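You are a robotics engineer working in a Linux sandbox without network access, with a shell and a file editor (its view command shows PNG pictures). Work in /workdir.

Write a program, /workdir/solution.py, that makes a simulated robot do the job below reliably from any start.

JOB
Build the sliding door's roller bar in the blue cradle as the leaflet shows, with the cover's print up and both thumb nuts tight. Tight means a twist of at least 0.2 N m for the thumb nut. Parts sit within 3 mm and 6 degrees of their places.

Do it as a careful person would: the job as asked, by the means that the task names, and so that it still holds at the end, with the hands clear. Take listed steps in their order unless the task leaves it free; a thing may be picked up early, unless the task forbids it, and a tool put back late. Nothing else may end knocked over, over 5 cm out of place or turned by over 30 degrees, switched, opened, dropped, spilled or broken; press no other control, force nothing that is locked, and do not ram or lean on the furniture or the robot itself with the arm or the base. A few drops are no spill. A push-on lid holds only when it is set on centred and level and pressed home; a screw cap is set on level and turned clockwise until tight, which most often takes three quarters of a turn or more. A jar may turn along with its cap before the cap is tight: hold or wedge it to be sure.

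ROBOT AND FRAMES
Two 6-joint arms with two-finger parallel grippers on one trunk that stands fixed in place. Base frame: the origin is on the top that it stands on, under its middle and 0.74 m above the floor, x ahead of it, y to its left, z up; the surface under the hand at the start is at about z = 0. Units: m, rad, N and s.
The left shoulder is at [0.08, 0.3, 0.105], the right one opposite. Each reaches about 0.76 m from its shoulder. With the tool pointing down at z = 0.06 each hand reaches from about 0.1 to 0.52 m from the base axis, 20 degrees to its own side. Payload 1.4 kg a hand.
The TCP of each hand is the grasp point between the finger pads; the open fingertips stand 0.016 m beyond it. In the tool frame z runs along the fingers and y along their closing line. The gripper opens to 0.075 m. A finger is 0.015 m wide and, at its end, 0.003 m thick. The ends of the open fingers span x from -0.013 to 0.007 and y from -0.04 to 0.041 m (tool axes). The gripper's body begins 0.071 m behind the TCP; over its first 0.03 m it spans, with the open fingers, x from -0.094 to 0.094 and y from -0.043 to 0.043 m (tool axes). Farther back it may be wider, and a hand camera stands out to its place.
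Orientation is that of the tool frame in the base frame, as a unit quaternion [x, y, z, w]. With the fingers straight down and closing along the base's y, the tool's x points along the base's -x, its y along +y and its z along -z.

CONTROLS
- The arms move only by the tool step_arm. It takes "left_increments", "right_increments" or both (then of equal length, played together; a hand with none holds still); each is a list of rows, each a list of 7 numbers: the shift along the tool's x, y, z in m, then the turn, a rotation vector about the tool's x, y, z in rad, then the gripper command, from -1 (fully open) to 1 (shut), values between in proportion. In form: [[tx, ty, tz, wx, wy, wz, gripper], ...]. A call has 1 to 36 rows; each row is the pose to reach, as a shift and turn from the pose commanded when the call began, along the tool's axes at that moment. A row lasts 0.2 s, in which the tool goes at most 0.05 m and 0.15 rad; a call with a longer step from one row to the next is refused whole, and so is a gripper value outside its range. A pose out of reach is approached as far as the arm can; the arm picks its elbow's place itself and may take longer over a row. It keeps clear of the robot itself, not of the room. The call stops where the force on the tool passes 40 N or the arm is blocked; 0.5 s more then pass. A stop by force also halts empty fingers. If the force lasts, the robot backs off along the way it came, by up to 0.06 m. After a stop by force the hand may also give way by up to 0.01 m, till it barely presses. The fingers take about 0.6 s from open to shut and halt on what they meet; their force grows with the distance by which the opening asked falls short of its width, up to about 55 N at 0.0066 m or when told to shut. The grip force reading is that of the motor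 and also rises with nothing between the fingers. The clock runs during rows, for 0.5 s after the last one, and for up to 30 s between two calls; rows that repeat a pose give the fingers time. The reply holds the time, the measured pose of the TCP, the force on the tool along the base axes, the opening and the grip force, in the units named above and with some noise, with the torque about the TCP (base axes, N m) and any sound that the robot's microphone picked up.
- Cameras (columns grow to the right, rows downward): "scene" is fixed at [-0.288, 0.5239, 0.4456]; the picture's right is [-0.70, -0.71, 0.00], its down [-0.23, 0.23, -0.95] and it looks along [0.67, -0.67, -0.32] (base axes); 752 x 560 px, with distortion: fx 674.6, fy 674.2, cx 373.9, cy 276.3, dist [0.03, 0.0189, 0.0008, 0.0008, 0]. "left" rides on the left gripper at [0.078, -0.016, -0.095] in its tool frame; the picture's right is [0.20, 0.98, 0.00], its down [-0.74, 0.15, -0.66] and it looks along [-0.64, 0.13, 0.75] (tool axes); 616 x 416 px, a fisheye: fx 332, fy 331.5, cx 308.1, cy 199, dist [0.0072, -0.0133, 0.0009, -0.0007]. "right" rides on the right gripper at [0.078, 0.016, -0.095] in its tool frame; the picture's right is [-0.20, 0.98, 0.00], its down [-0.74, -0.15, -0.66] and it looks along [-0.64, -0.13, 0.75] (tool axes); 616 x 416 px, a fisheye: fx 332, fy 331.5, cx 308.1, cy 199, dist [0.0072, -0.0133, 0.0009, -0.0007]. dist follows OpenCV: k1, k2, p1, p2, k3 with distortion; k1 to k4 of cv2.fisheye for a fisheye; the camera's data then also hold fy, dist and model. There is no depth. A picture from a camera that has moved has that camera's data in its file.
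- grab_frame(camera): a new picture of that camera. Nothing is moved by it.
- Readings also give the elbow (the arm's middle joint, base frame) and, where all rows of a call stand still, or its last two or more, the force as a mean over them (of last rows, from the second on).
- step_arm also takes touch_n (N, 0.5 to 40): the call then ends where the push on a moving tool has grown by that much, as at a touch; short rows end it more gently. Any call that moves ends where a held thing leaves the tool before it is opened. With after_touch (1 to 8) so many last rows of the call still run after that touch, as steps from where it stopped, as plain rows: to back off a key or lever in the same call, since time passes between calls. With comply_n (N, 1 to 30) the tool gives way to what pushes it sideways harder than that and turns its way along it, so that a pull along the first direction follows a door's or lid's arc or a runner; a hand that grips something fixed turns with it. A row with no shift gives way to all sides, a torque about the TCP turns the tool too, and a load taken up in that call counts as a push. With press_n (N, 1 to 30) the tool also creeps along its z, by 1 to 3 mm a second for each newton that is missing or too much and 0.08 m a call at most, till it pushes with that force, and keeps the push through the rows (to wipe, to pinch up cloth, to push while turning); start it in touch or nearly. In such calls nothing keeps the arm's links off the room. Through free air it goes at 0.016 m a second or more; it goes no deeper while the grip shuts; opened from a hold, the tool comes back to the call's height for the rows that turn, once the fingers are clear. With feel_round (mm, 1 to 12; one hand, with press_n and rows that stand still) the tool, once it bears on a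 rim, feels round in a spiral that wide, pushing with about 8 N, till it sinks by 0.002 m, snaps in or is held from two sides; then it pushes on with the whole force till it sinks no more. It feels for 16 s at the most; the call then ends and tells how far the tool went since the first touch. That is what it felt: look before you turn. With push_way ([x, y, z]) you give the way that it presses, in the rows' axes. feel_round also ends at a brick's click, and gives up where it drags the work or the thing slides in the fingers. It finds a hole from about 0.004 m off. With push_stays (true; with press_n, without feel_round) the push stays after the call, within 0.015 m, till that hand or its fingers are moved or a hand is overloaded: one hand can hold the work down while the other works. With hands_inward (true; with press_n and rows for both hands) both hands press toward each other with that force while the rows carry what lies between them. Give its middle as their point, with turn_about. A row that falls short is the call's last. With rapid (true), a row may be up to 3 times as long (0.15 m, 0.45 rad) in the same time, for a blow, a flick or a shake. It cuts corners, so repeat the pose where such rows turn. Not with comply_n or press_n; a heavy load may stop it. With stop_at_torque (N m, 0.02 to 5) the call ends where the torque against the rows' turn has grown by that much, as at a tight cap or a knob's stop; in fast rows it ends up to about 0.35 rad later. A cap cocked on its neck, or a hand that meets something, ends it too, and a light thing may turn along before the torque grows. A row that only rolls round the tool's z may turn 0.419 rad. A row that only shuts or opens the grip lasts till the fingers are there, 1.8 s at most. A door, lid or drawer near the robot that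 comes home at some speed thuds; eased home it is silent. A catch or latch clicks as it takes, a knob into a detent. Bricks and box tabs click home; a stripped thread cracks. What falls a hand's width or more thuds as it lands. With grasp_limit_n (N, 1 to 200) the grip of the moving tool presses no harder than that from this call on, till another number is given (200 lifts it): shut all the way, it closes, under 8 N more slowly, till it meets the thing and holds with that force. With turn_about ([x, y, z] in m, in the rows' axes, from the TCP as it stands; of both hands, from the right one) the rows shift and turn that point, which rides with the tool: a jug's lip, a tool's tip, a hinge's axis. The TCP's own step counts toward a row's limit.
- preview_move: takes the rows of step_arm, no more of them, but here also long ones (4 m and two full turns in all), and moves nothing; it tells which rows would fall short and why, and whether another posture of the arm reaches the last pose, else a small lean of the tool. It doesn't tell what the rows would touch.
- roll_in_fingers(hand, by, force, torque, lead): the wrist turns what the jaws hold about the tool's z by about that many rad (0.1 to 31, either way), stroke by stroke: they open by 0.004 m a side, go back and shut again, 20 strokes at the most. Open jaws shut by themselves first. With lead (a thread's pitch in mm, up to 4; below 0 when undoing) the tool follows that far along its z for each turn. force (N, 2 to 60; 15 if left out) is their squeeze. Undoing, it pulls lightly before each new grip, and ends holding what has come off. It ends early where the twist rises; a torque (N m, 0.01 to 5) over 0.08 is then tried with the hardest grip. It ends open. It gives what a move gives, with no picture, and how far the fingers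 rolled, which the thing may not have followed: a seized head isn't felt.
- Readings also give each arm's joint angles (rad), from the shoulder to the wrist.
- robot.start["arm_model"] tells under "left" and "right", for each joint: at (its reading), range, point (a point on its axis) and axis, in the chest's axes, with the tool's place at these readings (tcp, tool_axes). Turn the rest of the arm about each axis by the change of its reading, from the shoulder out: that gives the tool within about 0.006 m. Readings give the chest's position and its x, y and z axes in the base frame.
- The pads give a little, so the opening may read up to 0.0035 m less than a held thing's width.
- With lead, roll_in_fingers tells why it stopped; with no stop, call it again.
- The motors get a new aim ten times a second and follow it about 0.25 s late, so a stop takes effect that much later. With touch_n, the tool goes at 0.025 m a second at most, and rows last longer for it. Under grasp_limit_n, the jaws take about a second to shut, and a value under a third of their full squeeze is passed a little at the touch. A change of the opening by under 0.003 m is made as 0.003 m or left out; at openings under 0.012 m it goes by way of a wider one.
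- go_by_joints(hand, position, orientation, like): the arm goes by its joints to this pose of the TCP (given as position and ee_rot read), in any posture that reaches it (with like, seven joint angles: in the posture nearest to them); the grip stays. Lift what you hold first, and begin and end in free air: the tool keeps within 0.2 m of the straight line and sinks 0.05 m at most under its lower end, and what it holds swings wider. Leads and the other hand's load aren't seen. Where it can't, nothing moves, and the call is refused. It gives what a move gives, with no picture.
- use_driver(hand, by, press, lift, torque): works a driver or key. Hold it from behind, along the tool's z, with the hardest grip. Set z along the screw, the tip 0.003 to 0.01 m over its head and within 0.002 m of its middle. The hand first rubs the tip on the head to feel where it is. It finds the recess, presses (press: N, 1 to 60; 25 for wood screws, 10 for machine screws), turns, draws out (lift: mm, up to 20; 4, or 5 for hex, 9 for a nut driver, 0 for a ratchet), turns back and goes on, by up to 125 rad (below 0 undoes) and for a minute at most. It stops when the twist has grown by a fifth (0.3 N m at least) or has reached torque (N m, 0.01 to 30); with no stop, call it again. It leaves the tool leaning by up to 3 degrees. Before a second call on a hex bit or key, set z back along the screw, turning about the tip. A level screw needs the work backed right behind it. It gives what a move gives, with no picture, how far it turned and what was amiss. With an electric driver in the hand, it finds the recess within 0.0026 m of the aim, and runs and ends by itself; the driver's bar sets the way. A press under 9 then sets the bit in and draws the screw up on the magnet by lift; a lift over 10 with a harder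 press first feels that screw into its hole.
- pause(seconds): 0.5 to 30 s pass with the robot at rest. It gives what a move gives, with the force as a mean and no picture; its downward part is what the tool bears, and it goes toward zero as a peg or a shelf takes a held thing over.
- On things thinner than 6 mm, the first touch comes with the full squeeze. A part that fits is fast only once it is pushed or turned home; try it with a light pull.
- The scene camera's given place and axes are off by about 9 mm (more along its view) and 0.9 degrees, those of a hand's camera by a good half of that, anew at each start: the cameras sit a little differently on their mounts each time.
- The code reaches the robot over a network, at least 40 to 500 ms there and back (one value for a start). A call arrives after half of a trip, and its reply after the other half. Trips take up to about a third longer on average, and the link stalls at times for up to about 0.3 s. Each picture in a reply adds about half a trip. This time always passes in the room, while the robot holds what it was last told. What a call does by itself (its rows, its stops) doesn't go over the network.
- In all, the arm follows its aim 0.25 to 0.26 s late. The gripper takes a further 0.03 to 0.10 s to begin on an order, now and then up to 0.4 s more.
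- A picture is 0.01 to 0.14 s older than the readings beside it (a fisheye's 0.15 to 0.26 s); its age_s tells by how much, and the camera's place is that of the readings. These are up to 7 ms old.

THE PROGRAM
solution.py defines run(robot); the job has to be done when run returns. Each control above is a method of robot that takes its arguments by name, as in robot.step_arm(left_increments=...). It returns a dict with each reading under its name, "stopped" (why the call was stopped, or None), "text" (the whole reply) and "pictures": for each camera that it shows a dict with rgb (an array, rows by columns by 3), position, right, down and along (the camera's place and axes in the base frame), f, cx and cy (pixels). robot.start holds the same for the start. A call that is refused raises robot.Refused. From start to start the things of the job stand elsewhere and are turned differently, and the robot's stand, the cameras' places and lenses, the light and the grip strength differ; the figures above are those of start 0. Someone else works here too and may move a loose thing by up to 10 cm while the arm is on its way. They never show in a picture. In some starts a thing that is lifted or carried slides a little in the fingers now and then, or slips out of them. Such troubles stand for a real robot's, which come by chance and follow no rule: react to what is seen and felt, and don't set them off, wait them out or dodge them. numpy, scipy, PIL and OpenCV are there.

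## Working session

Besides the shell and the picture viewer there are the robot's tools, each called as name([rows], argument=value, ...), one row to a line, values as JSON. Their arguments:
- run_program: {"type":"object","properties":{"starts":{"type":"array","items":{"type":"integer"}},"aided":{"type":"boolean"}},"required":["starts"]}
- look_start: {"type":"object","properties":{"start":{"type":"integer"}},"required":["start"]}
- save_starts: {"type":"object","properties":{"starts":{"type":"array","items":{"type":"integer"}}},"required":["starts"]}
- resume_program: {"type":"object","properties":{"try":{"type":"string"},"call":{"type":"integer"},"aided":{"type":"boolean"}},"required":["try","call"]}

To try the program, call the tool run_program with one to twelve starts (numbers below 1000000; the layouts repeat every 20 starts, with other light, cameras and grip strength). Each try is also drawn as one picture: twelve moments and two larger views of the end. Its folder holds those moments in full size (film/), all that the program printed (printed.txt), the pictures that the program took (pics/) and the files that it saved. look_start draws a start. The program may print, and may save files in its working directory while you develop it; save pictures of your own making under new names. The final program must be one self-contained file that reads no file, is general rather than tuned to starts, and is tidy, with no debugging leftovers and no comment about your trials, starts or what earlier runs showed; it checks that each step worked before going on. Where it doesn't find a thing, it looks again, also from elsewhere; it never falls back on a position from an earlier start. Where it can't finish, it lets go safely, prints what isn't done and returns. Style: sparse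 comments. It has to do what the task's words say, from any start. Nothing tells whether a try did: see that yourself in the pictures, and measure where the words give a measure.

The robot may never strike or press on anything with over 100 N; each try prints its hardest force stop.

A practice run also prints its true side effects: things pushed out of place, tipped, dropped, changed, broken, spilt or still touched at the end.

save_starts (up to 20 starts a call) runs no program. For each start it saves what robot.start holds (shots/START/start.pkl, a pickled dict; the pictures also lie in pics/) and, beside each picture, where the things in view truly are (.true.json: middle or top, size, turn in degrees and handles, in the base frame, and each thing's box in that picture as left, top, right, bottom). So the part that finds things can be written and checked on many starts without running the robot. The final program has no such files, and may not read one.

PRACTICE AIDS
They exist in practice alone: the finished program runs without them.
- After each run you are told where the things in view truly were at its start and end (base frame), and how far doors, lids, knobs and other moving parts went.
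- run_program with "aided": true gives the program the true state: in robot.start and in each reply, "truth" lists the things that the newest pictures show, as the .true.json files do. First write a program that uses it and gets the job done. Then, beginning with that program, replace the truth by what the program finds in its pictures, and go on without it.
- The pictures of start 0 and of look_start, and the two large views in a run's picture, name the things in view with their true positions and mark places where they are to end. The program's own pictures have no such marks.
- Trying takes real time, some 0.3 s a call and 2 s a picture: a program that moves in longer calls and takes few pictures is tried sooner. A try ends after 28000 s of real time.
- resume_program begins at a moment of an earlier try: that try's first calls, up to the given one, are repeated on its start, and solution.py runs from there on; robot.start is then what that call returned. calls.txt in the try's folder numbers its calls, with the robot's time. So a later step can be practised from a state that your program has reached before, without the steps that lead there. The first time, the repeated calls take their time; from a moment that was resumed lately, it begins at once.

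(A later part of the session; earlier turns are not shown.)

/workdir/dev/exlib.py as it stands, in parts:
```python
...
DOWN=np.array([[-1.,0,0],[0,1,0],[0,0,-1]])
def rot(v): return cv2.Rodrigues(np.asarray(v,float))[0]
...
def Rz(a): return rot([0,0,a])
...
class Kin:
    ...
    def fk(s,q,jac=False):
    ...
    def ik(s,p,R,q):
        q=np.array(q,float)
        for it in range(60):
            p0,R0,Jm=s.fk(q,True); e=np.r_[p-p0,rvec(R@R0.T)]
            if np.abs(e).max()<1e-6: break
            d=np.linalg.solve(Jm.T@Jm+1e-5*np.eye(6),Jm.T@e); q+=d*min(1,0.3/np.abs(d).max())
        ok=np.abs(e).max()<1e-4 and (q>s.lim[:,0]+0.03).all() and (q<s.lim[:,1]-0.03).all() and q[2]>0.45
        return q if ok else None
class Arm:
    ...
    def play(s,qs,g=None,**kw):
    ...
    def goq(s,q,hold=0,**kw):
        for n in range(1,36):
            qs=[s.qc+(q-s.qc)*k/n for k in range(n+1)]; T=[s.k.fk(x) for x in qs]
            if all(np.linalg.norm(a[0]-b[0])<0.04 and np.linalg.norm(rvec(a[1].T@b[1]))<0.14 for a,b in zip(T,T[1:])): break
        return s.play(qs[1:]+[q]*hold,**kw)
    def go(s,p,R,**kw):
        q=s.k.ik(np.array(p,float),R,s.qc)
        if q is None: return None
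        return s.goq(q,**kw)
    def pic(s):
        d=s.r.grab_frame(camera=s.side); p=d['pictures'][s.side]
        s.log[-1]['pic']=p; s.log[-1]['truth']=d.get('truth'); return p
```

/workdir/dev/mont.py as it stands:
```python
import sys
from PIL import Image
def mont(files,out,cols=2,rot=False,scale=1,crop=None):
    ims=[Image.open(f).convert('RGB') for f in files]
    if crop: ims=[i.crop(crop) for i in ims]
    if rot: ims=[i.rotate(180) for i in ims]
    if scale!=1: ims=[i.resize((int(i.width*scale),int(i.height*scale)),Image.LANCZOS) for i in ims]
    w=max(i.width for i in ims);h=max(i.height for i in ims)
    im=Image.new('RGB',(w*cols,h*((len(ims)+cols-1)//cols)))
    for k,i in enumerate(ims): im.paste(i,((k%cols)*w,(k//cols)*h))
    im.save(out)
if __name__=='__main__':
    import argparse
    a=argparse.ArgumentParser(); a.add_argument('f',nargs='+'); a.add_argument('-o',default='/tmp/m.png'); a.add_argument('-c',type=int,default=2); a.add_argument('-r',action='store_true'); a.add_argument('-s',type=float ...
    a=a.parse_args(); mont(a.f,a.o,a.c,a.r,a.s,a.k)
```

run_program(starts=[18], aided=true)

```text
start 18: the program ran to its end; ended at 55 s after 93 calls; force stops 0; side effects: none; picture: runs/004_start18/film.png
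truly, at the start (base frame, m): axle plate middle [0.198, 0.084, 0.018], turned 91.0 degrees; flanged bush middle [0.389, 0.121, 0.008], turned 108.0 degrees; grooved wheel middle [0.227, -0.543, 0.006], turned -171.0 degrees; flanged bush middle [0.295, 0.089, 0.008], turned -161.0 degrees; flanged bush middle [0.272, -0.093, 0.008], turned 49.0 degrees; grooved wheel middle [0.25, -0.183, 0.006], turned -93.0 degrees; flanged bush middle [0.279, 0.233, 0.008], turned 24.0 degrees; grooved wheel middle [0.186, -0.116, 0.006], turned 82.0 degrees; spacer sleeve middle [0.434, 0.257, 0.008], turned -165.0 degrees; end buffer middle [0.129, 0.174, 0.008], turned 148.0 degrees; spacer sleeve middle [0.337, 0.129, 0.008], turned 140.0 degrees; end buffer middle [0.282, 0.139, 0.008], turned -82.0 degrees; track guide middle [0.477, -0.126, 0.008], turned 174.0 degrees; cover plate middle [0.484, -0.38, 0.016], turned -93.0 degrees; thumb nut middle [0.4, -0.237, 0.007], turned 82.0 degrees; thumb nut middle [0.302, -0.56, 0.007], turned 15.0 degrees
truly, at the end (base frame, m): axle plate middle [0.198, 0.084, 0.018], turned 91.0 degrees; flanged bush middle [0.389, 0.121, 0.008], turned 108.0 degrees; grooved wheel middle [0.227, -0.543, 0.006], turned -171.0 degrees; flanged bush middle [0.295, 0.089, 0.008], turned -161.0 degrees; grooved wheel middle [0.161, -0.344, 0.006], turned 159.0 degrees; flanged bush middle [0.272, -0.093, 0.008], turned 49.0 degrees; grooved wheel middle [0.25, -0.183, 0.006], turned -93.0 degrees; flanged bush middle [0.279, 0.233, 0.008], turned 24.0 degrees; grooved wheel middle [0.186, -0.116, 0.006], turned 82.0 degrees; spacer sleeve middle [0.434, 0.257, 0.008], turned -165.0 degrees; end buffer middle [0.129, 0.174, 0.008], turned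 148.0 degrees; spacer sleeve middle [0.337, 0.129, 0.008], turned 140.0 degrees; end buffer middle [0.282, 0.139, 0.008], turned -82.0 degrees; track guide middle [0.477, -0.126, 0.008], turned 174.0 degrees; cover plate middle [0.484, -0.38, 0.016], turned -93.0 degrees; thumb nut middle [0.4, -0.237, 0.007], turned 82.0 degrees
0, -0.7] [-0.06, 0.04, -0.01]
-7 [ -9   9   4 -19 -25 -29] [ 5 23 18 16 10  6] [-0.3, 0.4, -1.5] [-0.05, 0.03, -0.07]
-8 [-10   8   4 -30 -26 -30] [ 6 24 20 10 14 10] [-0.9, -0.7, -2.4] [-0.07, 0.07, -0.04]
-9 [-10   8   0 -30 -30 -37] [ 8 26 18 15 15  8] [-0.1, 0.5, -1.8] [-0.06, 0.05, -0.02]
-10 [-14   6  -9 -32 -37 -41] [ 6 26 11 18 13  9] [-0.8, 0.4, -1.3] [-0.07, 0.04, -0.07]
-9 [-14   1  -9 -42 -39 -39] [ 4 19  9  3  6  6] [0.8, -0.3, -1.4] [-0.03, 0.01, -0.01]
-8 [-14  -1  -7 -42 -37 -39] [ 2 15  9 -2  3  1] [2.4, 1.8, 0.1] [-0.06, 0.04, 0.01]
-7 [-14  -1  -7 -42 -35 -39] [ 0 13  7 -7  0 -4] [2.0, 2.0, -1.0] [0.01, -0.02, 0.06]
-6 [-12  -1  -7 -40 -35 -37] [  0  11   5 -10  -5  -7] [1.1, 0.9, -0.5] [-0.01, -0.02, 0.07]
-5 [-10  -1  -7 -40 -33 -34] [  0   9   3 -15  -8  -9] [0.9, 0.0, -0.5] [0.05, -0.03, 0.02]
-4 [ -9  -1  -7 -35 -30 -30] [ -1   7   1 -15 -10 -10] [1.0, 1.0, 0.7] [0.04, -0.01, 0.03]
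-3 [ -9  -1  -7 -30 -25 -25] [ -3   5  -1 -15 -10 -10] [0.8, 0.0, -0.7] [0.05, 0.01, 0.04]
-2 [ -9  -1  -7 -23 -23 -22] [ -5   3  -3 -13 -13 -12] [0.5, 0.0, -0.4] [0.05, 0.0, 0.02]
-1 [ -9   1  -7 -18 -18 -18] [ -7   3  -5 -13 -13 -13] [0.7, 0.7, -0.2] [0.05, -0.04, 0.02]
0 [ -9  -1  -7 -16 -12 -11] [ -9  -1  -7 -16 -12 -11] [2.3, 0.1, 0.8] [0.07, -0.02, 0.02]
1 [-9 -1 -7 -7 -9 -9] [-11  -3  -9 -12 -14 -14] [0.6, -0.2, 0.2] [0.05, 0.01, 0.02]
2 [-3  1 -7  0 -4 -1] [ -7  -3 -11 -10 -14 -11] [0.2, 0.1, -0.1] [0.06, -0.03, 0.02]
3 [ 0 -1 -7  5  3  8] [ -6  -7 -13 -10 -12  -7] [1.3, -0.3, 1.2] [0.04, -0.02, 0.04]
4 [ 4 -1 -7  9 12 12] [ -4  -9 -15 -11  -8  -8] [0.7, -0.2, -0.1] [0.05, -0.07, 0.03]
5 [ 5 -1 -3 14 16 19] [ -5 -11 -13 -11  -9  -6] [1.2, -0.3, 1.7] [0.09, 0.0, 0.01]
time: 54.7
left_position: [0.397, 0.2934, 0.1173]
left_ee_rot: [-0.002, 1.0, -0.006, -0.004]
left_wrist_force: [-0.2, -1.2, 0.6]
left_ft_torque: [-0.01, -0.02, 0.0]
left_grip_width: 0.0751
left_gripper_force: 0.0
left_joint angles: [0.012, 0.433, 0.0, 1.328, 1.388, 1.559, 0.016]
left_elbow: [0.191, 0.298, 0.3451]
right_position: [0.3383, -0.1609, 0.0815]
right_ee_rot: [-0.093, 0.996, -0.009, -0.002]
right_wrist_force: [1.2, -0.3, 1.7]
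right_ft_torque: [0.09, 0.0, 0.01]
right_grip_width: 0.0751
right_gripper_force: 0.2
right_joint angles: [0.436, 0.33, 0.0, 1.613, 1.208, 1.587, 0.25]
right_elbow: [0.156, -0.255, 0.3549]
right joints allow a turn about the tool's z of: [1.745, -2.443]
chest position: [-0.0001, 0.0, 0.1049]
chest axes: [[1.0, 0.0, 0.0], [0.0, 1.0, 0.0], [0.0, 0.0, 1.0]]
```

```bash
cd /workdir/runs/004_start18; ls; head -30 printed.txt; python3 /workdir/dev/mont.py -r -c 1 -s 2.5 pics/003_right.png
```

```text
calls.txt
film
film.png
log.pkl
pics
printed.txt
solution.py
0 [ -2  20  -2   7 -12  -9] [ -2  20  -2   7 -12  -9] [4.1, 1.8, 1.3] [0.0, 0.06, 0.0]
1 [ 0 20  0  7 -4 -4] [-2 18 -2  2 -9 -9] [4.5, 2.2, -0.1] [0.0, 0.07, 0.04]
2 [ 0 20 -2  7  2  3] [-4 16 -6 -3 -8 -7] [3.5, 0.8, 0.7] [0.07, 0.04, 0.04]
3 [ 0 20  0  9  3  5] [ -6  14  -6  -6 -12 -10] [3.4, 1.7, -0.3] [0.05, 0.01, 0.04]
4 [ 2 20  2  9 10 13] [ -6  12  -6 -11 -10  -7] [4.1, 1.2, 0.2] [0.06, -0.02, 0.01]
5 [ 4 20  2 10 14 17] [ -6  10  -8 -15 -11  -8] [2.0, 0.1, 0.4] [0.05, 0.0, 0.02]
6 [ 7 20  2 22 19 24] [ -5   8 -10  -8 -11  -6] [2.1, 0.2, 0.8] [0.04, -0.06, 0.01]
7 [12 20  2 26 22 27] [ -2   6 -12  -9 -13  -8] [2.0, 0.0, 1.0] [0.03, 0.0, 0.0]
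8 [12 20  5 26 28 33] [ -4   4 -11 -14 -12  -7] [2.7, 0.0, 1.1] [0.03, 0.0, 0.01]
9 [12 20  9 28 33 38] [ -6   2  -9 -17 -12  -7] [3.0, 0.9, 1.2] [0.04, 0.0, 0.03]
10 [16 20  9 40 38 41] [ -4   0 -11 -10 -12  -9] [-0.5, -0.7, -0.7] [0.02, -0.04, 0.02]
9 [14 20 11 40 36 45] [-4  2 -7 -5 -9  0] [1.7, 1.3, 2.0] [0.04, 0.01, 0.01]
8 [16 20  9 40 36 45] [ 0  4 -7  0 -4  5] [-0.1, 0.3, 0.9] [0.05, 0.01, -0.01]
7 [12 20  9 38 35 41] [-2  6 -5  3  0  6] [1.3, 1.3, -0.3] [0.03, 0.04, -0.03]
6 [14 20  9 38 35 41] [ 2  8 -3  8  5 11] [0.1, 0.2, 0.1] [-0.02, 0.0, 0.0]
5 [12 20  9 38 35 38] [ 2 10 -1 13 10 13] [0.5, 0.4, -0.6] [-0.03, 0.03, -0.04]
4 [11 20  9 35 33 34] [ 3 12  1 15 13 14] [-1.0, -0.1, -0.3] [-0.06, 0.02, -0.07]
3 [11 20  9 22 29 27] [ 5 14  3  7 14 12] [1.3, 1.3, -0.6] [-0.05, 0.01, -0.01]
2 [ 9 20  9 21 21 15] [ 5 16  5 11 11  5] [1.0, 1.2, 0.3] [-0.06, 0.01, -0.05]
1 [ 5 20  9 16 16 13] [ 3 18  7 11 11  8] [1.5, 1.0, -0.2] [-0.06, 0.01, 0.0]
0 [ 5 20  9 16 10  5] [ 5 20  9 16 10  5] [0.1, 1.2, -0.8] [-0.04, 0.0, -0.05]
-1 [ 4 20  9  9 10  5] [ 6 22 11 14 15 10] [0.7, 1.4, -1.1] [-0.04, -0.01, -0.05]
-2 [ 2 20  9  2  3 -4] [ 6 24 13 12 13  6] [-0.4, 1.2, -1.3] [-0.04, 0.06, -0.06]
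-3 [-2 20  7  2 -4 -6] [ 4 26 13 17 11  9] [0.2, 0.2, -1.0] [-0.05, 0.01, -0.03]
-4 [ -3  20   4  -2  -7 -11] [ 5 28 12 18 13  9] [0.8, 1.2, -1.2] [-0.06, 0.06, -0.05]
-5 [ -5  15   4 -14 -12 -18] [ 5 25 14 11 13  7] [-0.2, -0.6, -1.3] [-0.04, 0.04, -0.01]
-6 [ -7   8   4 -19 -16 -20] [ 5 20 16 11 14 10] [0.5, 1.0, -0.7] [-0.06, 0.04, -0.01]
-7 [ -9   9   4 -19 -25 -29] [ 5 23 18 16 10  6] [-0.3, 0.4, -1.5] [-0.05, 0.03, -0.07]
-8 [-10   8   4 -30 -26 -30] [ 6 24 20 10 14 10] [-0.9, -0.7, -2.4] [-0.07, 0.07, -0.04]
-9 [-10   8   0 -30 -30 -37] [ 8 26 18 15 15  8] [-0.1, 0.5, -1.8] [-0.06, 0.05, -0.02]
```

View /tmp/m.png

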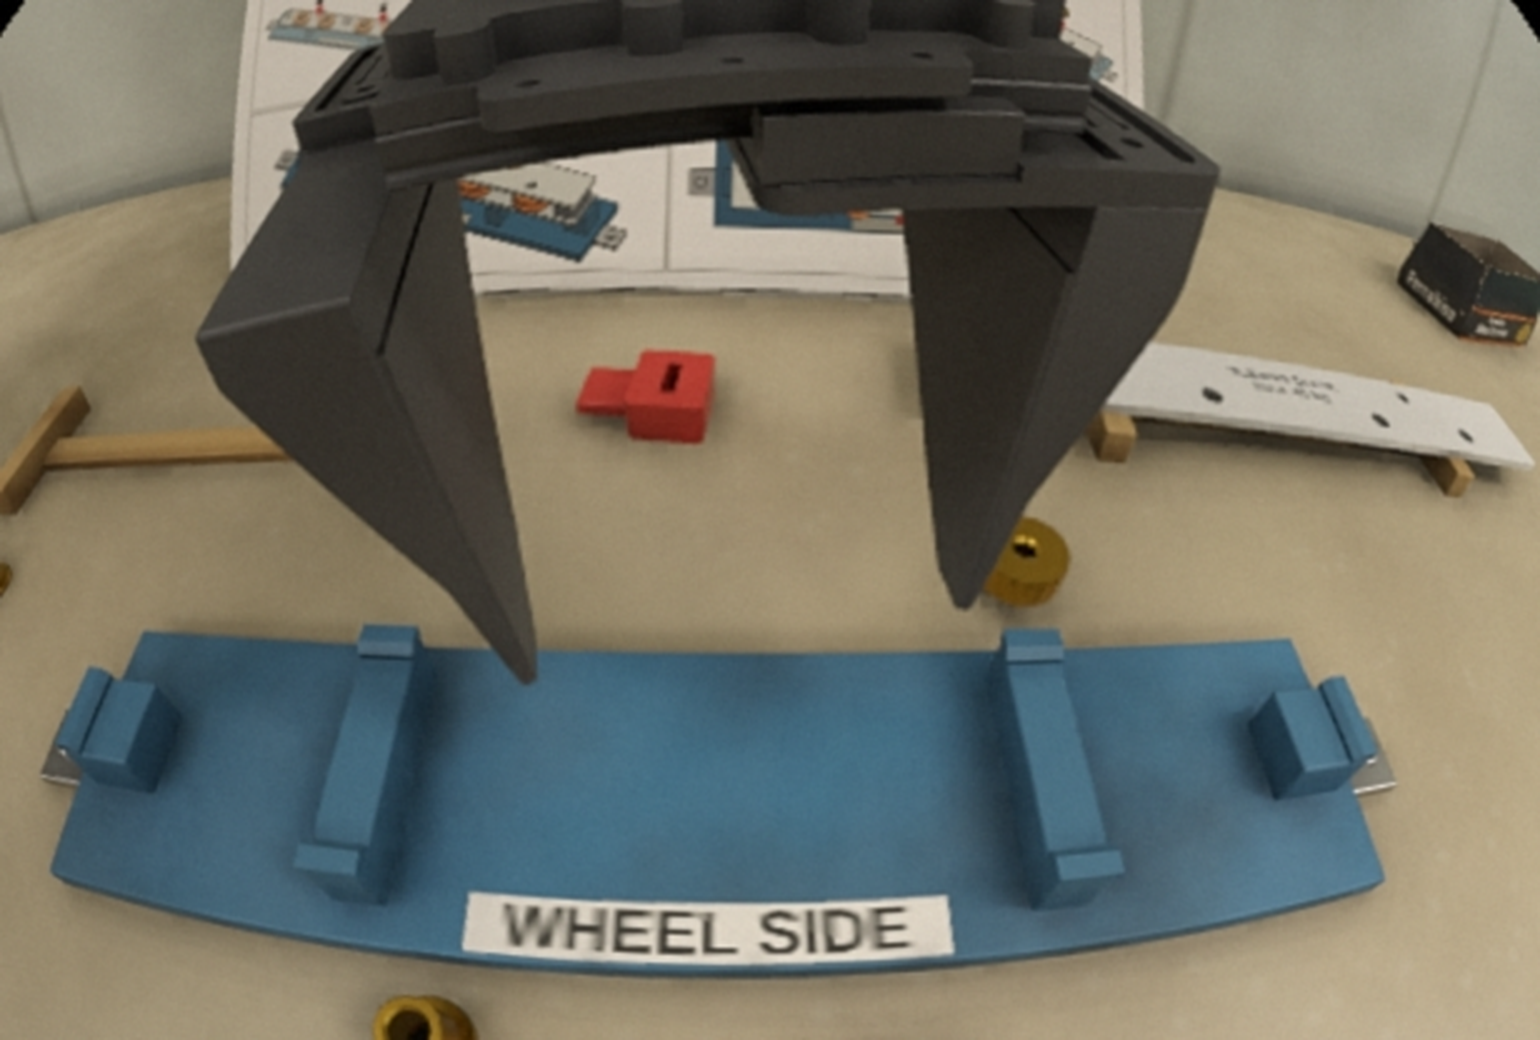

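```bash
cd /workdir; cat dev/exlib.py > solution.py; cat >> solution.py <<'E'
def run(robot):
    rng=np.random.default_rng(1)
    A={s:Arm(robot,s) for s in ['left','right']}
    for side,other in [('right','left'),('left','right')]:
        a=A[side]; o=A[other]; sg=1 if side=='left' else -1
        o.go([0.25,-sg*0.55,0.12],Rz(-sg*0.9)@DOWN)
        for g in [0.,0.5,1,-1]:
            a.play([a.qc]*5,g=g); a.pic()
        n=0
        while n<70:
            if side=='right': tgt=np.array([rng.uniform(.2,.45),rng.uniform(-.42,.12),0])
            else: tgt=np.array([rng.uniform(.18,.42),rng.uniform(-.12,.25),0])
            tilt=rot(np.r_[rng.normal(0,.22,2),0]); yaw=rng.uniform(-2.6,2.6)
            R=tilt@Rz(yaw)@DOWN
            p=tgt+np.array([0,0,rng.uniform(.065,.15)])
            q=a.k.ik(p,R,a.qc)
            if q is None: continue
            path=[a.k.fk(a.qc+(q-a.qc)*t) for t in np.linspace(0,1,12)]
            if min(x[0][2] for x in path)<0.062 or abs(q[5]-a.qc[5])>2.5: continue
            a.goq(q,hold=1); a.pic(); n+=1
        a.go([0.3,sg*0.3,0.12],DOWN)
    pickle.dump({s:A[s].log for s in A}|{'start':robot.start},open('log.pkl','wb'))
E
```

```text
(no output)
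```

run_program(starts=[18,38], aided=true)

```text
start 18: the program ran to its end; ended at 444 s after 300 calls; force stops 0; side effects: none; picture: runs/005_start18/film.png
truly, at the start (base frame, m): axle plate middle [0.198, 0.084, 0.018], turned 91.0 degrees; flanged bush middle [0.389, 0.121, 0.008], turned 108.0 degrees; grooved wheel middle [0.227, -0.543, 0.006], turned -171.0 degrees; flanged bush middle [0.295, 0.089, 0.008], turned -161.0 degrees; flanged bush middle [0.272, -0.093, 0.008], turned 49.0 degrees; grooved wheel middle [0.25, -0.183, 0.006], turned -93.0 degrees; flanged bush middle [0.279, 0.233, 0.008], turned 24.0 degrees; grooved wheel middle [0.186, -0.116, 0.006], turned 82.0 degrees; spacer sleeve middle [0.434, 0.257, 0.008], turned -165.0 degrees; end buffer middle [0.129, 0.174, 0.008], turned 148.0 degrees; spacer sleeve middle [0.337, 0.129, 0.008], turned 140.0 degrees; end buffer middle [0.282, 0.139, 0.008], turned -82.0 degrees; track guide middle [0.477, -0.126, 0.008], turned 174.0 degrees; cover plate middle [0.484, -0.38, 0.016], turned -93.0 degrees; thumb nut middle [0.4, -0.237, 0.007], turned 82.0 degrees; thumb nut middle [0.302, -0.56, 0.007], turned 15.0 degrees
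truly, at the end (base frame, m): axle plate middle [0.198, 0.084, 0.018], turned 91.0 degrees; flanged bush middle [0.389, 0.121, 0.008], turned 108.0 degrees; grooved wheel middle [0.227, -0.543, 0.006], turned -171.0 degrees; flanged bush middle [0.295, 0.089, 0.008], turned -161.0 degrees; grooved wheel middle [0.161, -0.344, 0.006], turned 159.0 degrees; flanged bush middle [0.272, -0.093, 0.008], turned 49.0 degrees; grooved wheel middle [0.25, -0.183, 0.006], turned -93.0 degrees; flanged bush middle [0.279, 0.233, 0.008], turned 24.0 degrees; grooved wheel middle [0.186, -0.116, 0.006], turned 82.0 degrees; spacer sleeve middle [0.434, 0.257, 0.008], turned -165.0 degrees; end buffer middle [0.129, 0.174, 0.008], turned 148.0 degrees; spacer sleeve middle [0.337, 0.129, 0.008], turned 140.0 degrees; end buffer middle [0.282, 0.139, 0.008], turned -82.0 degrees; track guide middle [0.477, -0.126, 0.008], turned 174.0 degrees; cover plate middle [0.484, -0.38, 0.016], turned -93.0 degrees; thumb nut middle [0.448, -0.171, 0.007], turned 81.0 degrees
!! ["right hand out of reach, approached as far as the arm can: row 8 (row 8: the arm would meet the robot's body; short by 0.017 m and 0.087 rad)"] None

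start 38: the program ran to its end; ended at 459 s after 300 calls; force stops 0; side effects: none; picture: runs/005_start38/film.png
truly, at the start (base frame, m): axle plate middle [0.198, 0.084, 0.018], turned 91.0 degrees; flanged bush middle [0.389, 0.121, 0.008], turned 108.0 degrees; grooved wheel middle [0.227, -0.543, 0.006], turned -171.0 degrees; flanged bush middle [0.295, 0.089, 0.008], turned -161.0 degrees; grooved wheel middle [0.161, -0.344, 0.006], turned 159.0 degrees; flanged bush middle [0.272, -0.093, 0.008], turned 49.0 degrees; grooved wheel middle [0.25, -0.183, 0.006], turned -93.0 degrees; flanged bush middle [0.279, 0.233, 0.008], turned 24.0 degrees; spacer sleeve middle [0.434, 0.257, 0.008], turned -165.0 degrees; end buffer middle [0.129, 0.174, 0.008], turned 148.0 degrees; spacer sleeve middle [0.337, 0.129, 0.008], turned 140.0 degrees; end buffer middle [0.282, 0.139, 0.008], turned -82.0 degrees; track guide middle [0.477, -0.126, 0.008], turned 174.0 degrees; cover plate middle [0.484, -0.38, 0.016], turned -93.0 degrees; thumb nut middle [0.4, -0.237, 0.007], turned 82.0 degrees; thumb nut middle [0.302, -0.56, 0.007], turned 15.0 degrees
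truly, at the end (base frame, m): axle plate middle [0.198, 0.084, 0.018], turned 91.0 degrees; flanged bush middle [0.389, 0.121, 0.008], turned 108.0 degrees; grooved wheel middle [0.227, -0.543, 0.006], turned -171.0 degrees; flanged bush middle [0.295, 0.089, 0.008], turned -161.0 degrees; grooved wheel middle [0.161, -0.344, 0.006], turned 159.0 degrees; flanged bush middle [0.272, -0.093, 0.008], turned 49.0 degrees; grooved wheel middle [0.25, -0.183, 0.006], turned -93.0 degrees; flanged bush middle [0.279, 0.233, 0.008], turned 24.0 degrees; grooved wheel middle [0.186, -0.116, 0.006], turned 82.0 degrees; spacer sleeve middle [0.434, 0.257, 0.008], turned -165.0 degrees; end buffer middle [0.129, 0.174, 0.008], turned 148.0 degrees; spacer sleeve middle [0.337, 0.129, 0.008], turned 140.0 degrees; end buffer middle [0.282, 0.139, 0.008], turned -82.0 degrees; track guide middle [0.477, -0.126, 0.008], turned 174.0 degrees; cover plate middle [0.484, -0.38, 0.016], turned -93.0 degrees; thumb nut middle [0.4, -0.237, 0.007], turned 82.0 degrees
!! ["right hand out of reach, approached as far as the arm can: row 8 (row 8: the arm would meet the robot's body; short by 0.017 m and 0.087 rad)"] None
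```

```bash
cd /workdir; ls -la --time-style=full-iso runs/005_start18 runs/005_start38 | grep -E "log|solu"; df -h /workdir | tail -1; cd dev; cat > boxpose.py <<'E'
import numpy as np, pickle, cv2, sys
from scipy.optimize import least_squares
from exlib import *
def proj_c(p,c):
    r=np.hypot(c[...,0],c[...,1])+1e-12; th=np.arctan2(r,c[...,2]); k=p['dist']; t2=th*th
    d=th*(1+t2*(k[0]+t2*(k[1]+t2*(k[2]+t2*k[3]))))/r
    return np.stack([p['f']*d*c[...,0]+p['cx'],p['fy']*d*c[...,1]+p['cy']],-1)
def cam(p): return np.array(p['position']),Rot.from_matrix(np.array([p['right'],p['down'],p['along']]).T).as_matrix()
S=np.array([[a,b,c] for a in(-.5,.5) for b in(-.5,.5) for c in(-.5,.5)])
def boxpose(p,truth):
    th=[t for t in truth if 'box' in t and t['tilt']==0 and 'plate' not in t['name']]
    if len(th)<4: return None
    X=np.array([(S*t['size'])@Rz(np.radians(t['yaw'])).T+t['centre'] for t in th]); B=np.array([t['box'] for t in th])
    o,R=cam(p)
    def f(x):
        uv=proj_c(p,(X-o-x[:3])@(rot(x[3:])@R)); return (np.c_[uv.min(1),uv.max(1)]-B).ravel()
    r=least_squares(f,np.zeros(6),loss='soft_l1')
    return r.x,np.std(r.fun),len(th)
if __name__=='__main__':
    L=pickle.load(open(sys.argv[1],'rb'))
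    for side in ['right','left']:
        for e in L[side][:25]:
            if 'pic' in e:
                tr=e['truth']
                if isinstance(tr,dict): tr=tr.get('things') or tr[side]
                r=boxpose(e['pic'],tr)
                if r: print(side,np.round(r[0][:3]*1e3,1),np.round(np.degrees(r[0][3:]),1),round(r[1],2),r[2])
E
python3 -c "
import pickle
L=pickle.load(open('../runs/005_start18/log.pkl','rb')); print(str(L['right'][8]['truth'])[:700])"; python3 boxpose.py ../runs/005_start18/log.pkl
```

```text
-rw-r--r-- 1 agent agent 117293820 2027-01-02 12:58:34.022099064 +0000 log.pkl
-rw-r--r-- 1 agent agent      4131 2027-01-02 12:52:12.516573124 +0000 solution.py
-rw-r--r-- 1 agent agent 117293649 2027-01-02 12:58:41.682099344 +0000 log.pkl
-rw-r--r-- 1 agent agent      4131 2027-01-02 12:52:12.578108621 +0000 solution.py
/dev/vda        252G  1.9G   80G   3% /
[{'name': 'axle plate', 'centre': [0.198, 0.084, 0.018], 'size': [0.31, 0.046, 0.036], 'yaw': 91.0, 'tilt': 0, 'foot_top_z': [0.0, 0.036]}, {'name': 'flanged bush', 'centre': [0.389, 0.121, 0.008], 'size': [0.019, 0.019, 0.015], 'yaw': 108.0, 'tilt': 0, 'foot_top_z': [0.0, 0.015]}, {'name': 'grooved wheel', 'centre': [0.227, -0.543, 0.006], 'size': [0.035, 0.035, 0.012], 'yaw': -171.0, 'tilt': 0, 'foot_top_z': [0.0, 0.012]}, {'name': 'flanged bush', 'centre': [0.295, 0.089, 0.008], 'size': [0.019, 0.019, 0.015], 'yaw': -161.0, 'tilt': 0, 'foot_top_z': [0.0, 0.015]}, {'name': 'grooved wheel', 'centre': [0.161, -0.344, 0.006], 'size': [0.035, 0.035, 0.012], 'yaw': 159.0, 'tilt': 0, 'foot_top_z
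```

```bash
cd /workdir/dev; python3 - <<'E'
import json,numpy as np,cv2
from PIL import Image
names=['flanged bush','thumb nut','grooved wheel','spacer sleeve','end buffer','track guide']
rows={n:[] for n in names}
for s in range(20):
    for c in ['left','right']:
        im=np.array(Image.open(f'../shots/{s}/pics/000_{c}.png').convert('RGB'))
        for t in json.load(open(f'../shots/{s}/pics/000_{c}.true.json'))['things']:
            if t['name'] in rows and 'box' in t:
                l,u,r,b=t['box']; cx,cy=(l+r)//2,(u+b)//2
                if 36<cx<580 and 36<cy<200: rows[t['name']].append(cv2.resize(im[cy-36:cy+36,cx-36:cx+36][::-1,::-1],None,fx=1.8,fy=1.8,interpolation=cv2.INTER_CUBIC))
W=130
out=np.zeros((W*6,W*13,3),np.uint8)
for i,n in enumerate(names):
    for j,x in enumerate(rows[n][:13]): out[i*W:i*W+x.shape[0],j*W:j*W+x.shape[1]]=x
Image.fromarray(out).save('/tmp/m.png')
E
python3 mont.py -o /tmp/z.png -r -c 4 -s 0.7 ../shots/{0,1,2,3,4,5,6,7}/pics/000_{left,right}.png
```

```text
(no output)
```

View /tmp/m.png

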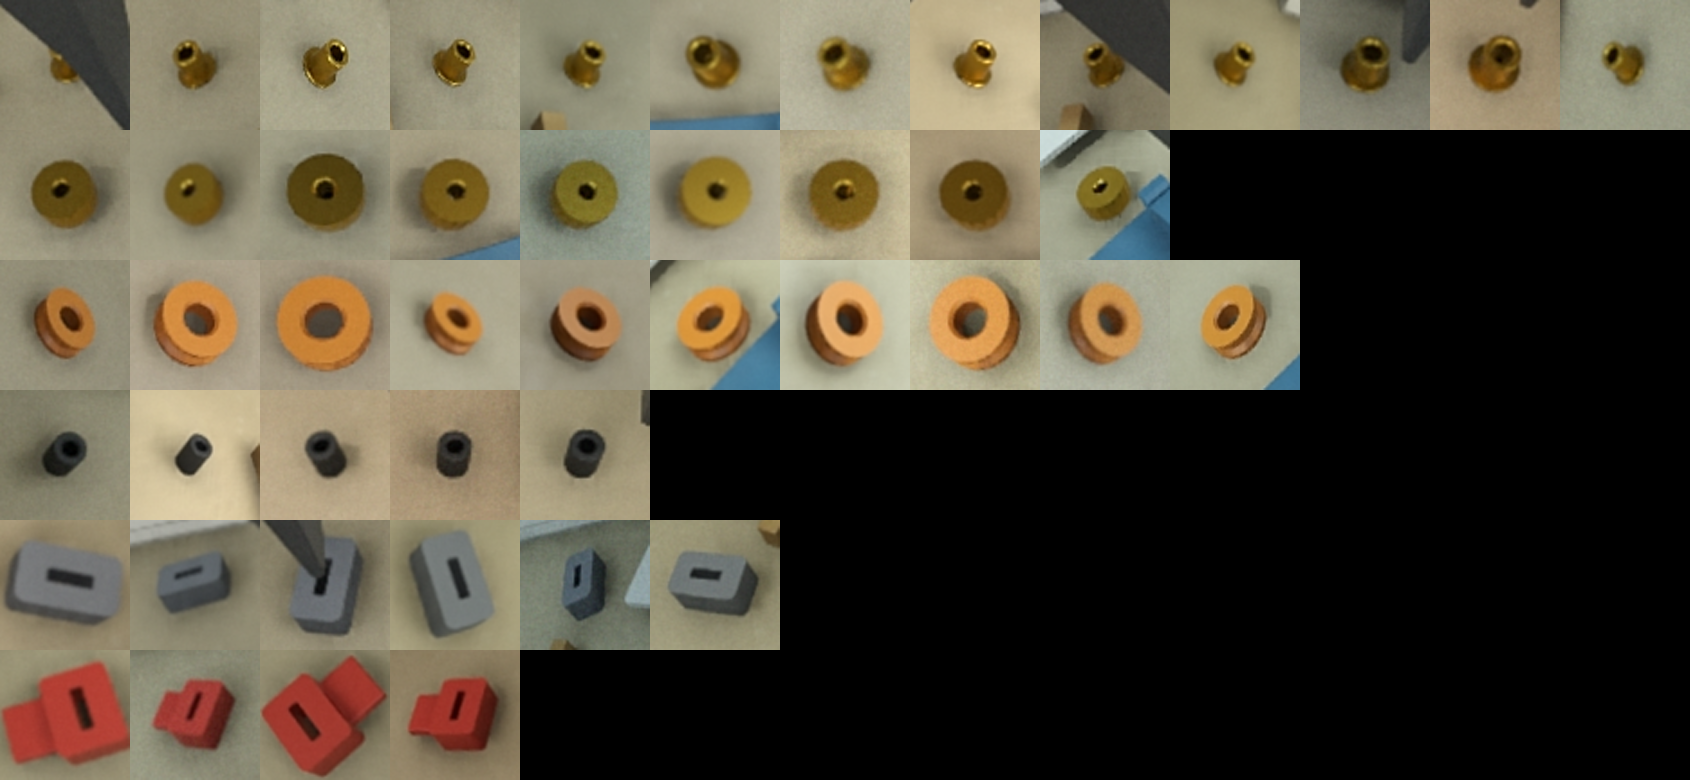

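View /tmp/z.png

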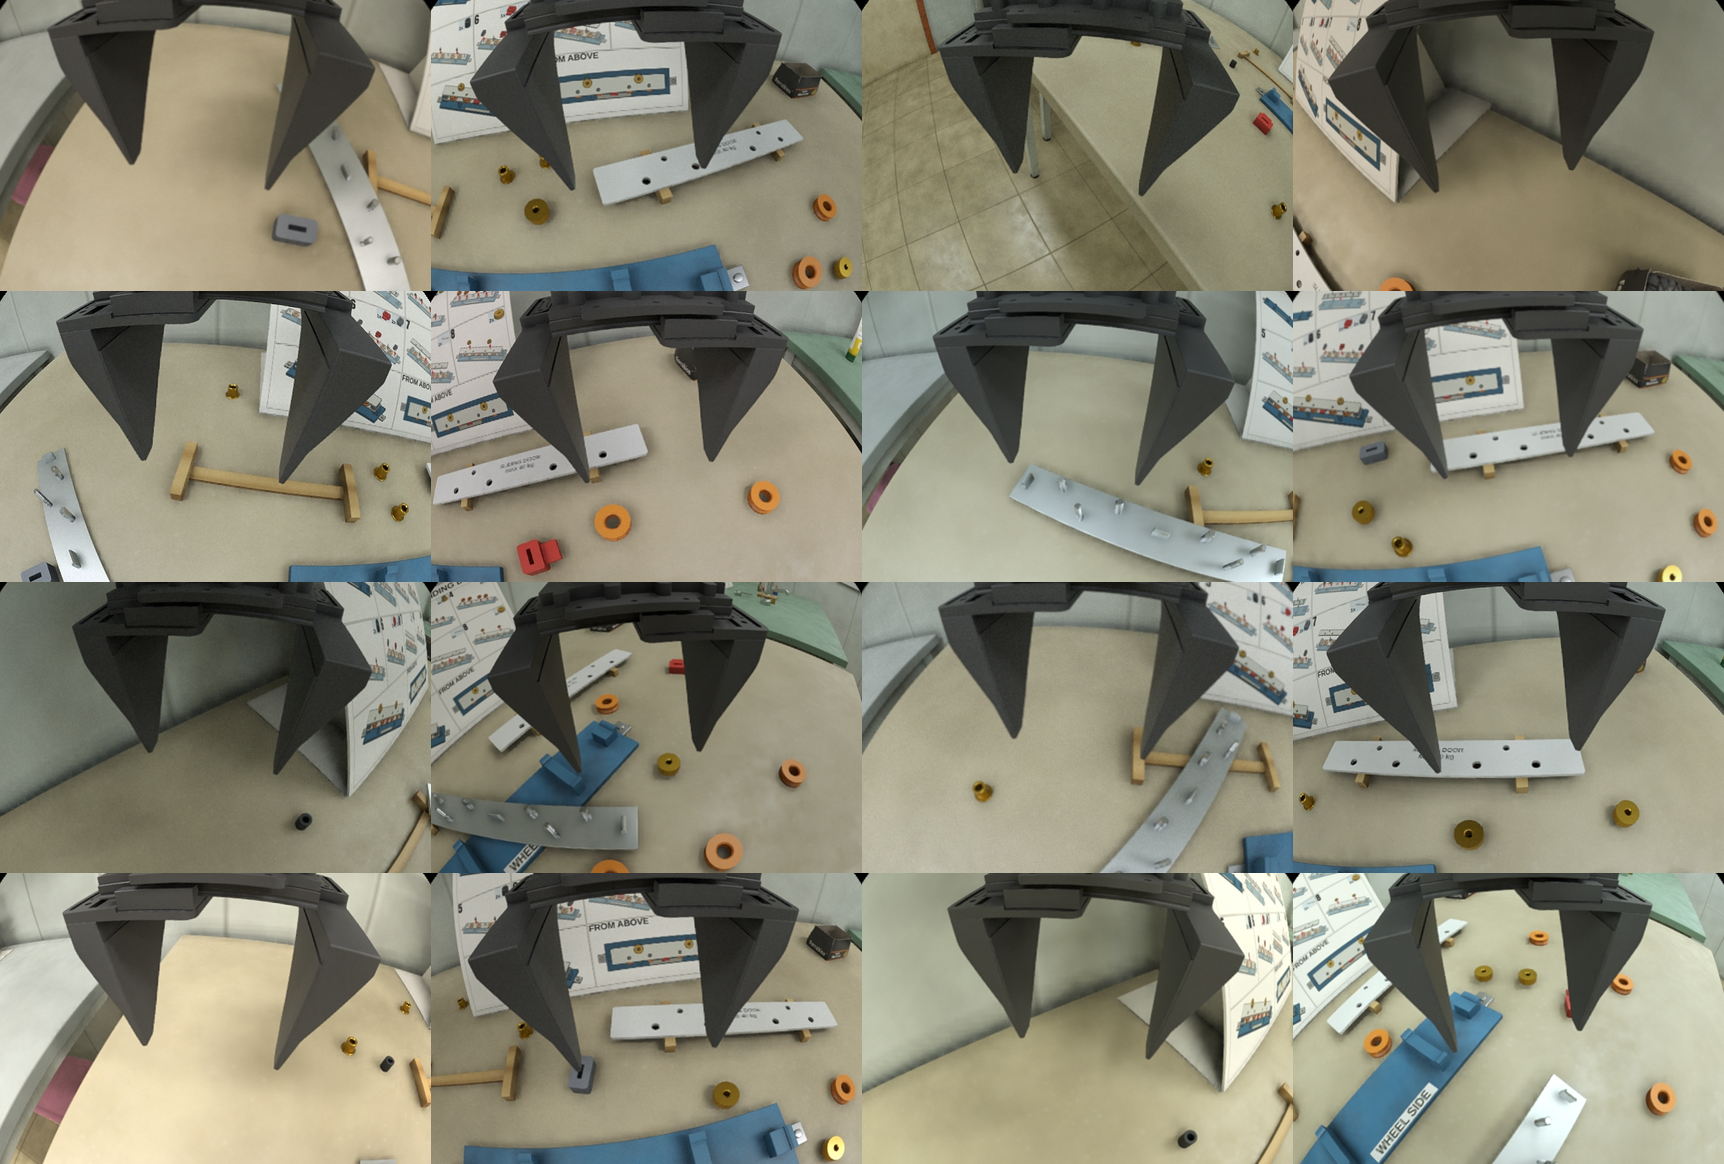

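```bash
mkdir -p /workdir/src; cd /workdir/src; cat > a_math.py <<'E'
import numpy as np
import cv2
from scipy.spatial.transform import Rotation

MM = 0.001
DEG = np.pi / 180
X, Y, Z = np.eye(3)
DOWN = np.diag([-1.0, 1.0, -1.0])


def rot(vector):
    return cv2.Rodrigues(np.asarray(vector, float))[0]


def rotvec(matrix):
    return Rotation.from_matrix(matrix[:3, :3]).as_rotvec()


def frame(place=(0, 0, 0), axes=None):
    pose = np.eye(4)
    pose[:3, 3] = place
    if axes is not None:
        pose[:3, :3] = axes
    return pose


def flat(x, y, z, yaw=0.0):
    return frame((x, y, z), rot(Z * yaw))


def nudge(six):
    return frame(six[:3], rot(six[3:]))


def offset(pose):
    return np.r_[pose[:3, 3], rotvec(pose)]


def inv(pose):
    return frame(-pose[:3, :3].T @ pose[:3, 3], pose[:3, :3].T)


def apply(pose, points):
    return np.asarray(points, float) @ pose[:3, :3].T + pose[:3, 3]


def norm(vectors):
    return np.linalg.norm(vectors, axis=-1)


def unit(vectors):
    return vectors / (norm(vectors)[..., None] + 1e-12)


def wrap(angle):
    return (angle + np.pi) % (2 * np.pi) - np.pi


def yaw_of(pose):
    return np.arctan2(pose[1, 0], pose[0, 0])


def tilt_of(pose):
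    return np.arccos(np.clip(pose[2, 2], -1, 1))
E
cd ../dev; cat > tk.py <<'E'
import sys; sys.path.insert(0,'/workdir/src')
from a_math import *
import pickle
from PIL import Image
class Pic:
    def __init__(s,raw):
        s.raw=raw; s.rgb=raw['rgb'].astype(np.float32); s.f=np.array([raw['f'],raw['fy']]); s.c=np.array([raw['cx'],raw['cy']]); s.k=np.array(raw['dist'])
        s.pose=frame(raw['position'],Rotation.from_matrix(np.array([raw['right'],raw['down'],raw['along']]).T).as_matrix())
        s.free=np.ones(s.rgb.shape[:2],np.uint8)
    def project(s,c):
        r=np.hypot(c[...,0],c[...,1])+1e-12; th=np.arctan2(r,c[...,2]); t2=th*th; k=s.k
        d=th*(1+t2*(k[0]+t2*(k[1]+t2*(k[2]+t2*k[3]))))/r
        return c[...,:2]*d[...,None]*s.f+s.c
    def rays(s,uv):
        m=(np.asarray(uv,float)-s.c)/s.f; d=norm(m)+1e-12; th=d.copy(); k=s.k
        for _ in range(6):
            t2=th*th; th=d/(1+t2*(k[0]+t2*(k[1]+t2*(k[2]+t2*k[3]))))
        return np.concatenate([m*(np.sin(th)/d)[...,None],np.cos(th)[...,None]],-1)
    def on_plane(s,uv,z,pose=None):
        T=s.pose if pose is None else pose
        d=s.rays(uv)@T[:3,:3].T; return T[:3,3]+d*((z-T[2,3])/d[...,2])[...,None]
def show(pic,pts=(),out='/tmp/m.png',scale=2,rot180=True,crop=None):
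    im=cv2.resize(pic.raw['rgb'],None,fx=scale,fy=scale,interpolation=cv2.INTER_CUBIC)
    cols=[(0,255,0),(255,0,255),(255,255,0),(0,255,255),(255,0,0)]
    for k,uv in enumerate(pts):
        for u,v in np.asarray(uv).reshape(-1,2):
            if abs(u)<2000 and abs(v)<2000: cv2.circle(im,(int(((u+.5)*scale-.5)*16),int(((v+.5)*scale-.5)*16)),14,cols[k%5],-1,cv2.LINE_AA,4)
    if crop is not None:
        l,t,r,b=[int(max(0,c)*scale) for c in crop]; im=im[t:b,l:r]
    if rot180: im=im[::-1,::-1]
    if out: Image.fromarray(im).save(out)
    return im
def tile(ims,cols,out='/tmp/m.png'):
    h=max(i.shape[0] for i in ims); w=max(i.shape[1] for i in ims)
    o=np.zeros((h*((len(ims)+cols-1)//cols),w*cols,3),np.uint8)
    for k,i in enumerate(ims): o[(k//cols)*h:(k//cols)*h+i.shape[0],(k%cols)*w:(k%cols)*w+i.shape[1]]=i
    Image.fromarray(o).save(out)
E
cat > col.py <<'E'
from tk import *
import json
names=['flanged bush','thumb nut','grooved wheel','spacer sleeve','end buffer','track guide','axle plate','cover plate']
res={n:[] for n in names}; tabs=[]
for s in range(20):
    d=pickle.load(open(f'../shots/{s}/start.pkl','rb'))
    for c in ['left','right']:
        im=d['pictures'][c]['rgb'].astype(float)
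        for t in json.load(open(f'../shots/{s}/pics/000_{c}.true.json'))['things']:
            if t['name'] in res and 'box' in t and 'plate' not in t['name']:
                l,u,r,b=t['box']; cx,cy=(l+r)//2,(u+b)//2; w=(r-l)//4
                if 36<cx<580 and 36<cy<160:
                    P=np.log(im[cy-w:cy+w,cx-w:cx+w].reshape(-1,3)+8); ring=np.log(im[cy-36:cy+36,cx-36:cx+36].reshape(-1,3)+8)
                    T=np.median(ring,0); tabs.append(np.exp(T)-8); m=np.median(P,0)-T
                    res[t['name']].append([m[1],m[0]-m[1],m[2]-m[1]])
np.set_printoptions(precision=2,suppress=True,linewidth=200)
for n in names[:6]: print(n); print(np.array(res[n]).T)
print(np.array(tabs).T.round())
E
python3 col.py
```

```text
flanged bush
[[-0.65 -0.65 -0.57 -0.62 -0.66 -0.56 -0.63 -0.63 -0.63 -0.65]
 [ 0.25  0.27  0.28  0.27  0.29  0.25  0.24  0.29  0.29  0.3 ]
 [-1.1  -1.15 -1.05 -0.99 -1.21 -0.98 -0.97 -1.17 -1.24 -1.19]]
thumb nut
[[-0.59 -0.46 -0.67 -0.32 -0.27 -0.23 -0.57 -0.68]
 [ 0.19  0.18  0.2   0.18  0.16  0.15  0.19  0.2 ]
 [-0.94 -0.93 -0.97 -0.97 -0.85 -0.86 -0.94 -0.99]]
grooved wheel
[[-0.39 -0.23 -0.48 -0.37 -0.24 -0.16 -0.24 -0.41]
 [ 0.37  0.29  0.25  0.29  0.26  0.24  0.3   0.34]
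 [-0.45 -0.45 -0.16 -0.32 -0.37 -0.33 -0.42 -0.43]]
spacer sleeve
[[-1.19 -1.31 -1.22 -1.13 -1.11]
 [-0.07 -0.04 -0.04 -0.09 -0.07]
 [ 0.12  0.11  0.1   0.12  0.14]]
end buffer
[[-0.03 -0.07 -0.06 -0.14]
 [-0.05 -0.05 -0.09 -0.1 ]
 [ 0.12  0.14  0.1   0.15]]
track guide
[[-0.17 -0.24 -0.74]
 [ 0.3   0.35  0.86]
 [ 0.04  0.05  0.07]]
[[126. 145. 143. 166. 154. 170. 161. 155. 146. 130. 156. 176. 140. 209. 115. 137. 191. 158. 137. 186. 113. 134. 141. 153. 157. 179. 170. 152. 161. 163. 140. 140. 175. 158. 159. 139. 153. 168.]
 [121. 139. 137. 161. 149. 152. 133. 150. 141. 127. 147. 171. 137. 193. 113. 129. 181. 151. 131. 164. 111. 143. 135.  75. 140. 162. 167. 154. 141. 156.  72. 130. 164. 147. 149. 116. 138. 166.]
 [108. 117. 113. 136. 125. 130. 108. 129. 117. 104. 126. 147. 116. 155. 101. 112. 154. 116. 116. 121.  95. 127. 114.  59. 111. 130. 148. 132. 110. 135.  56. 102. 133. 118. 119.  88. 109. 143.]]
```

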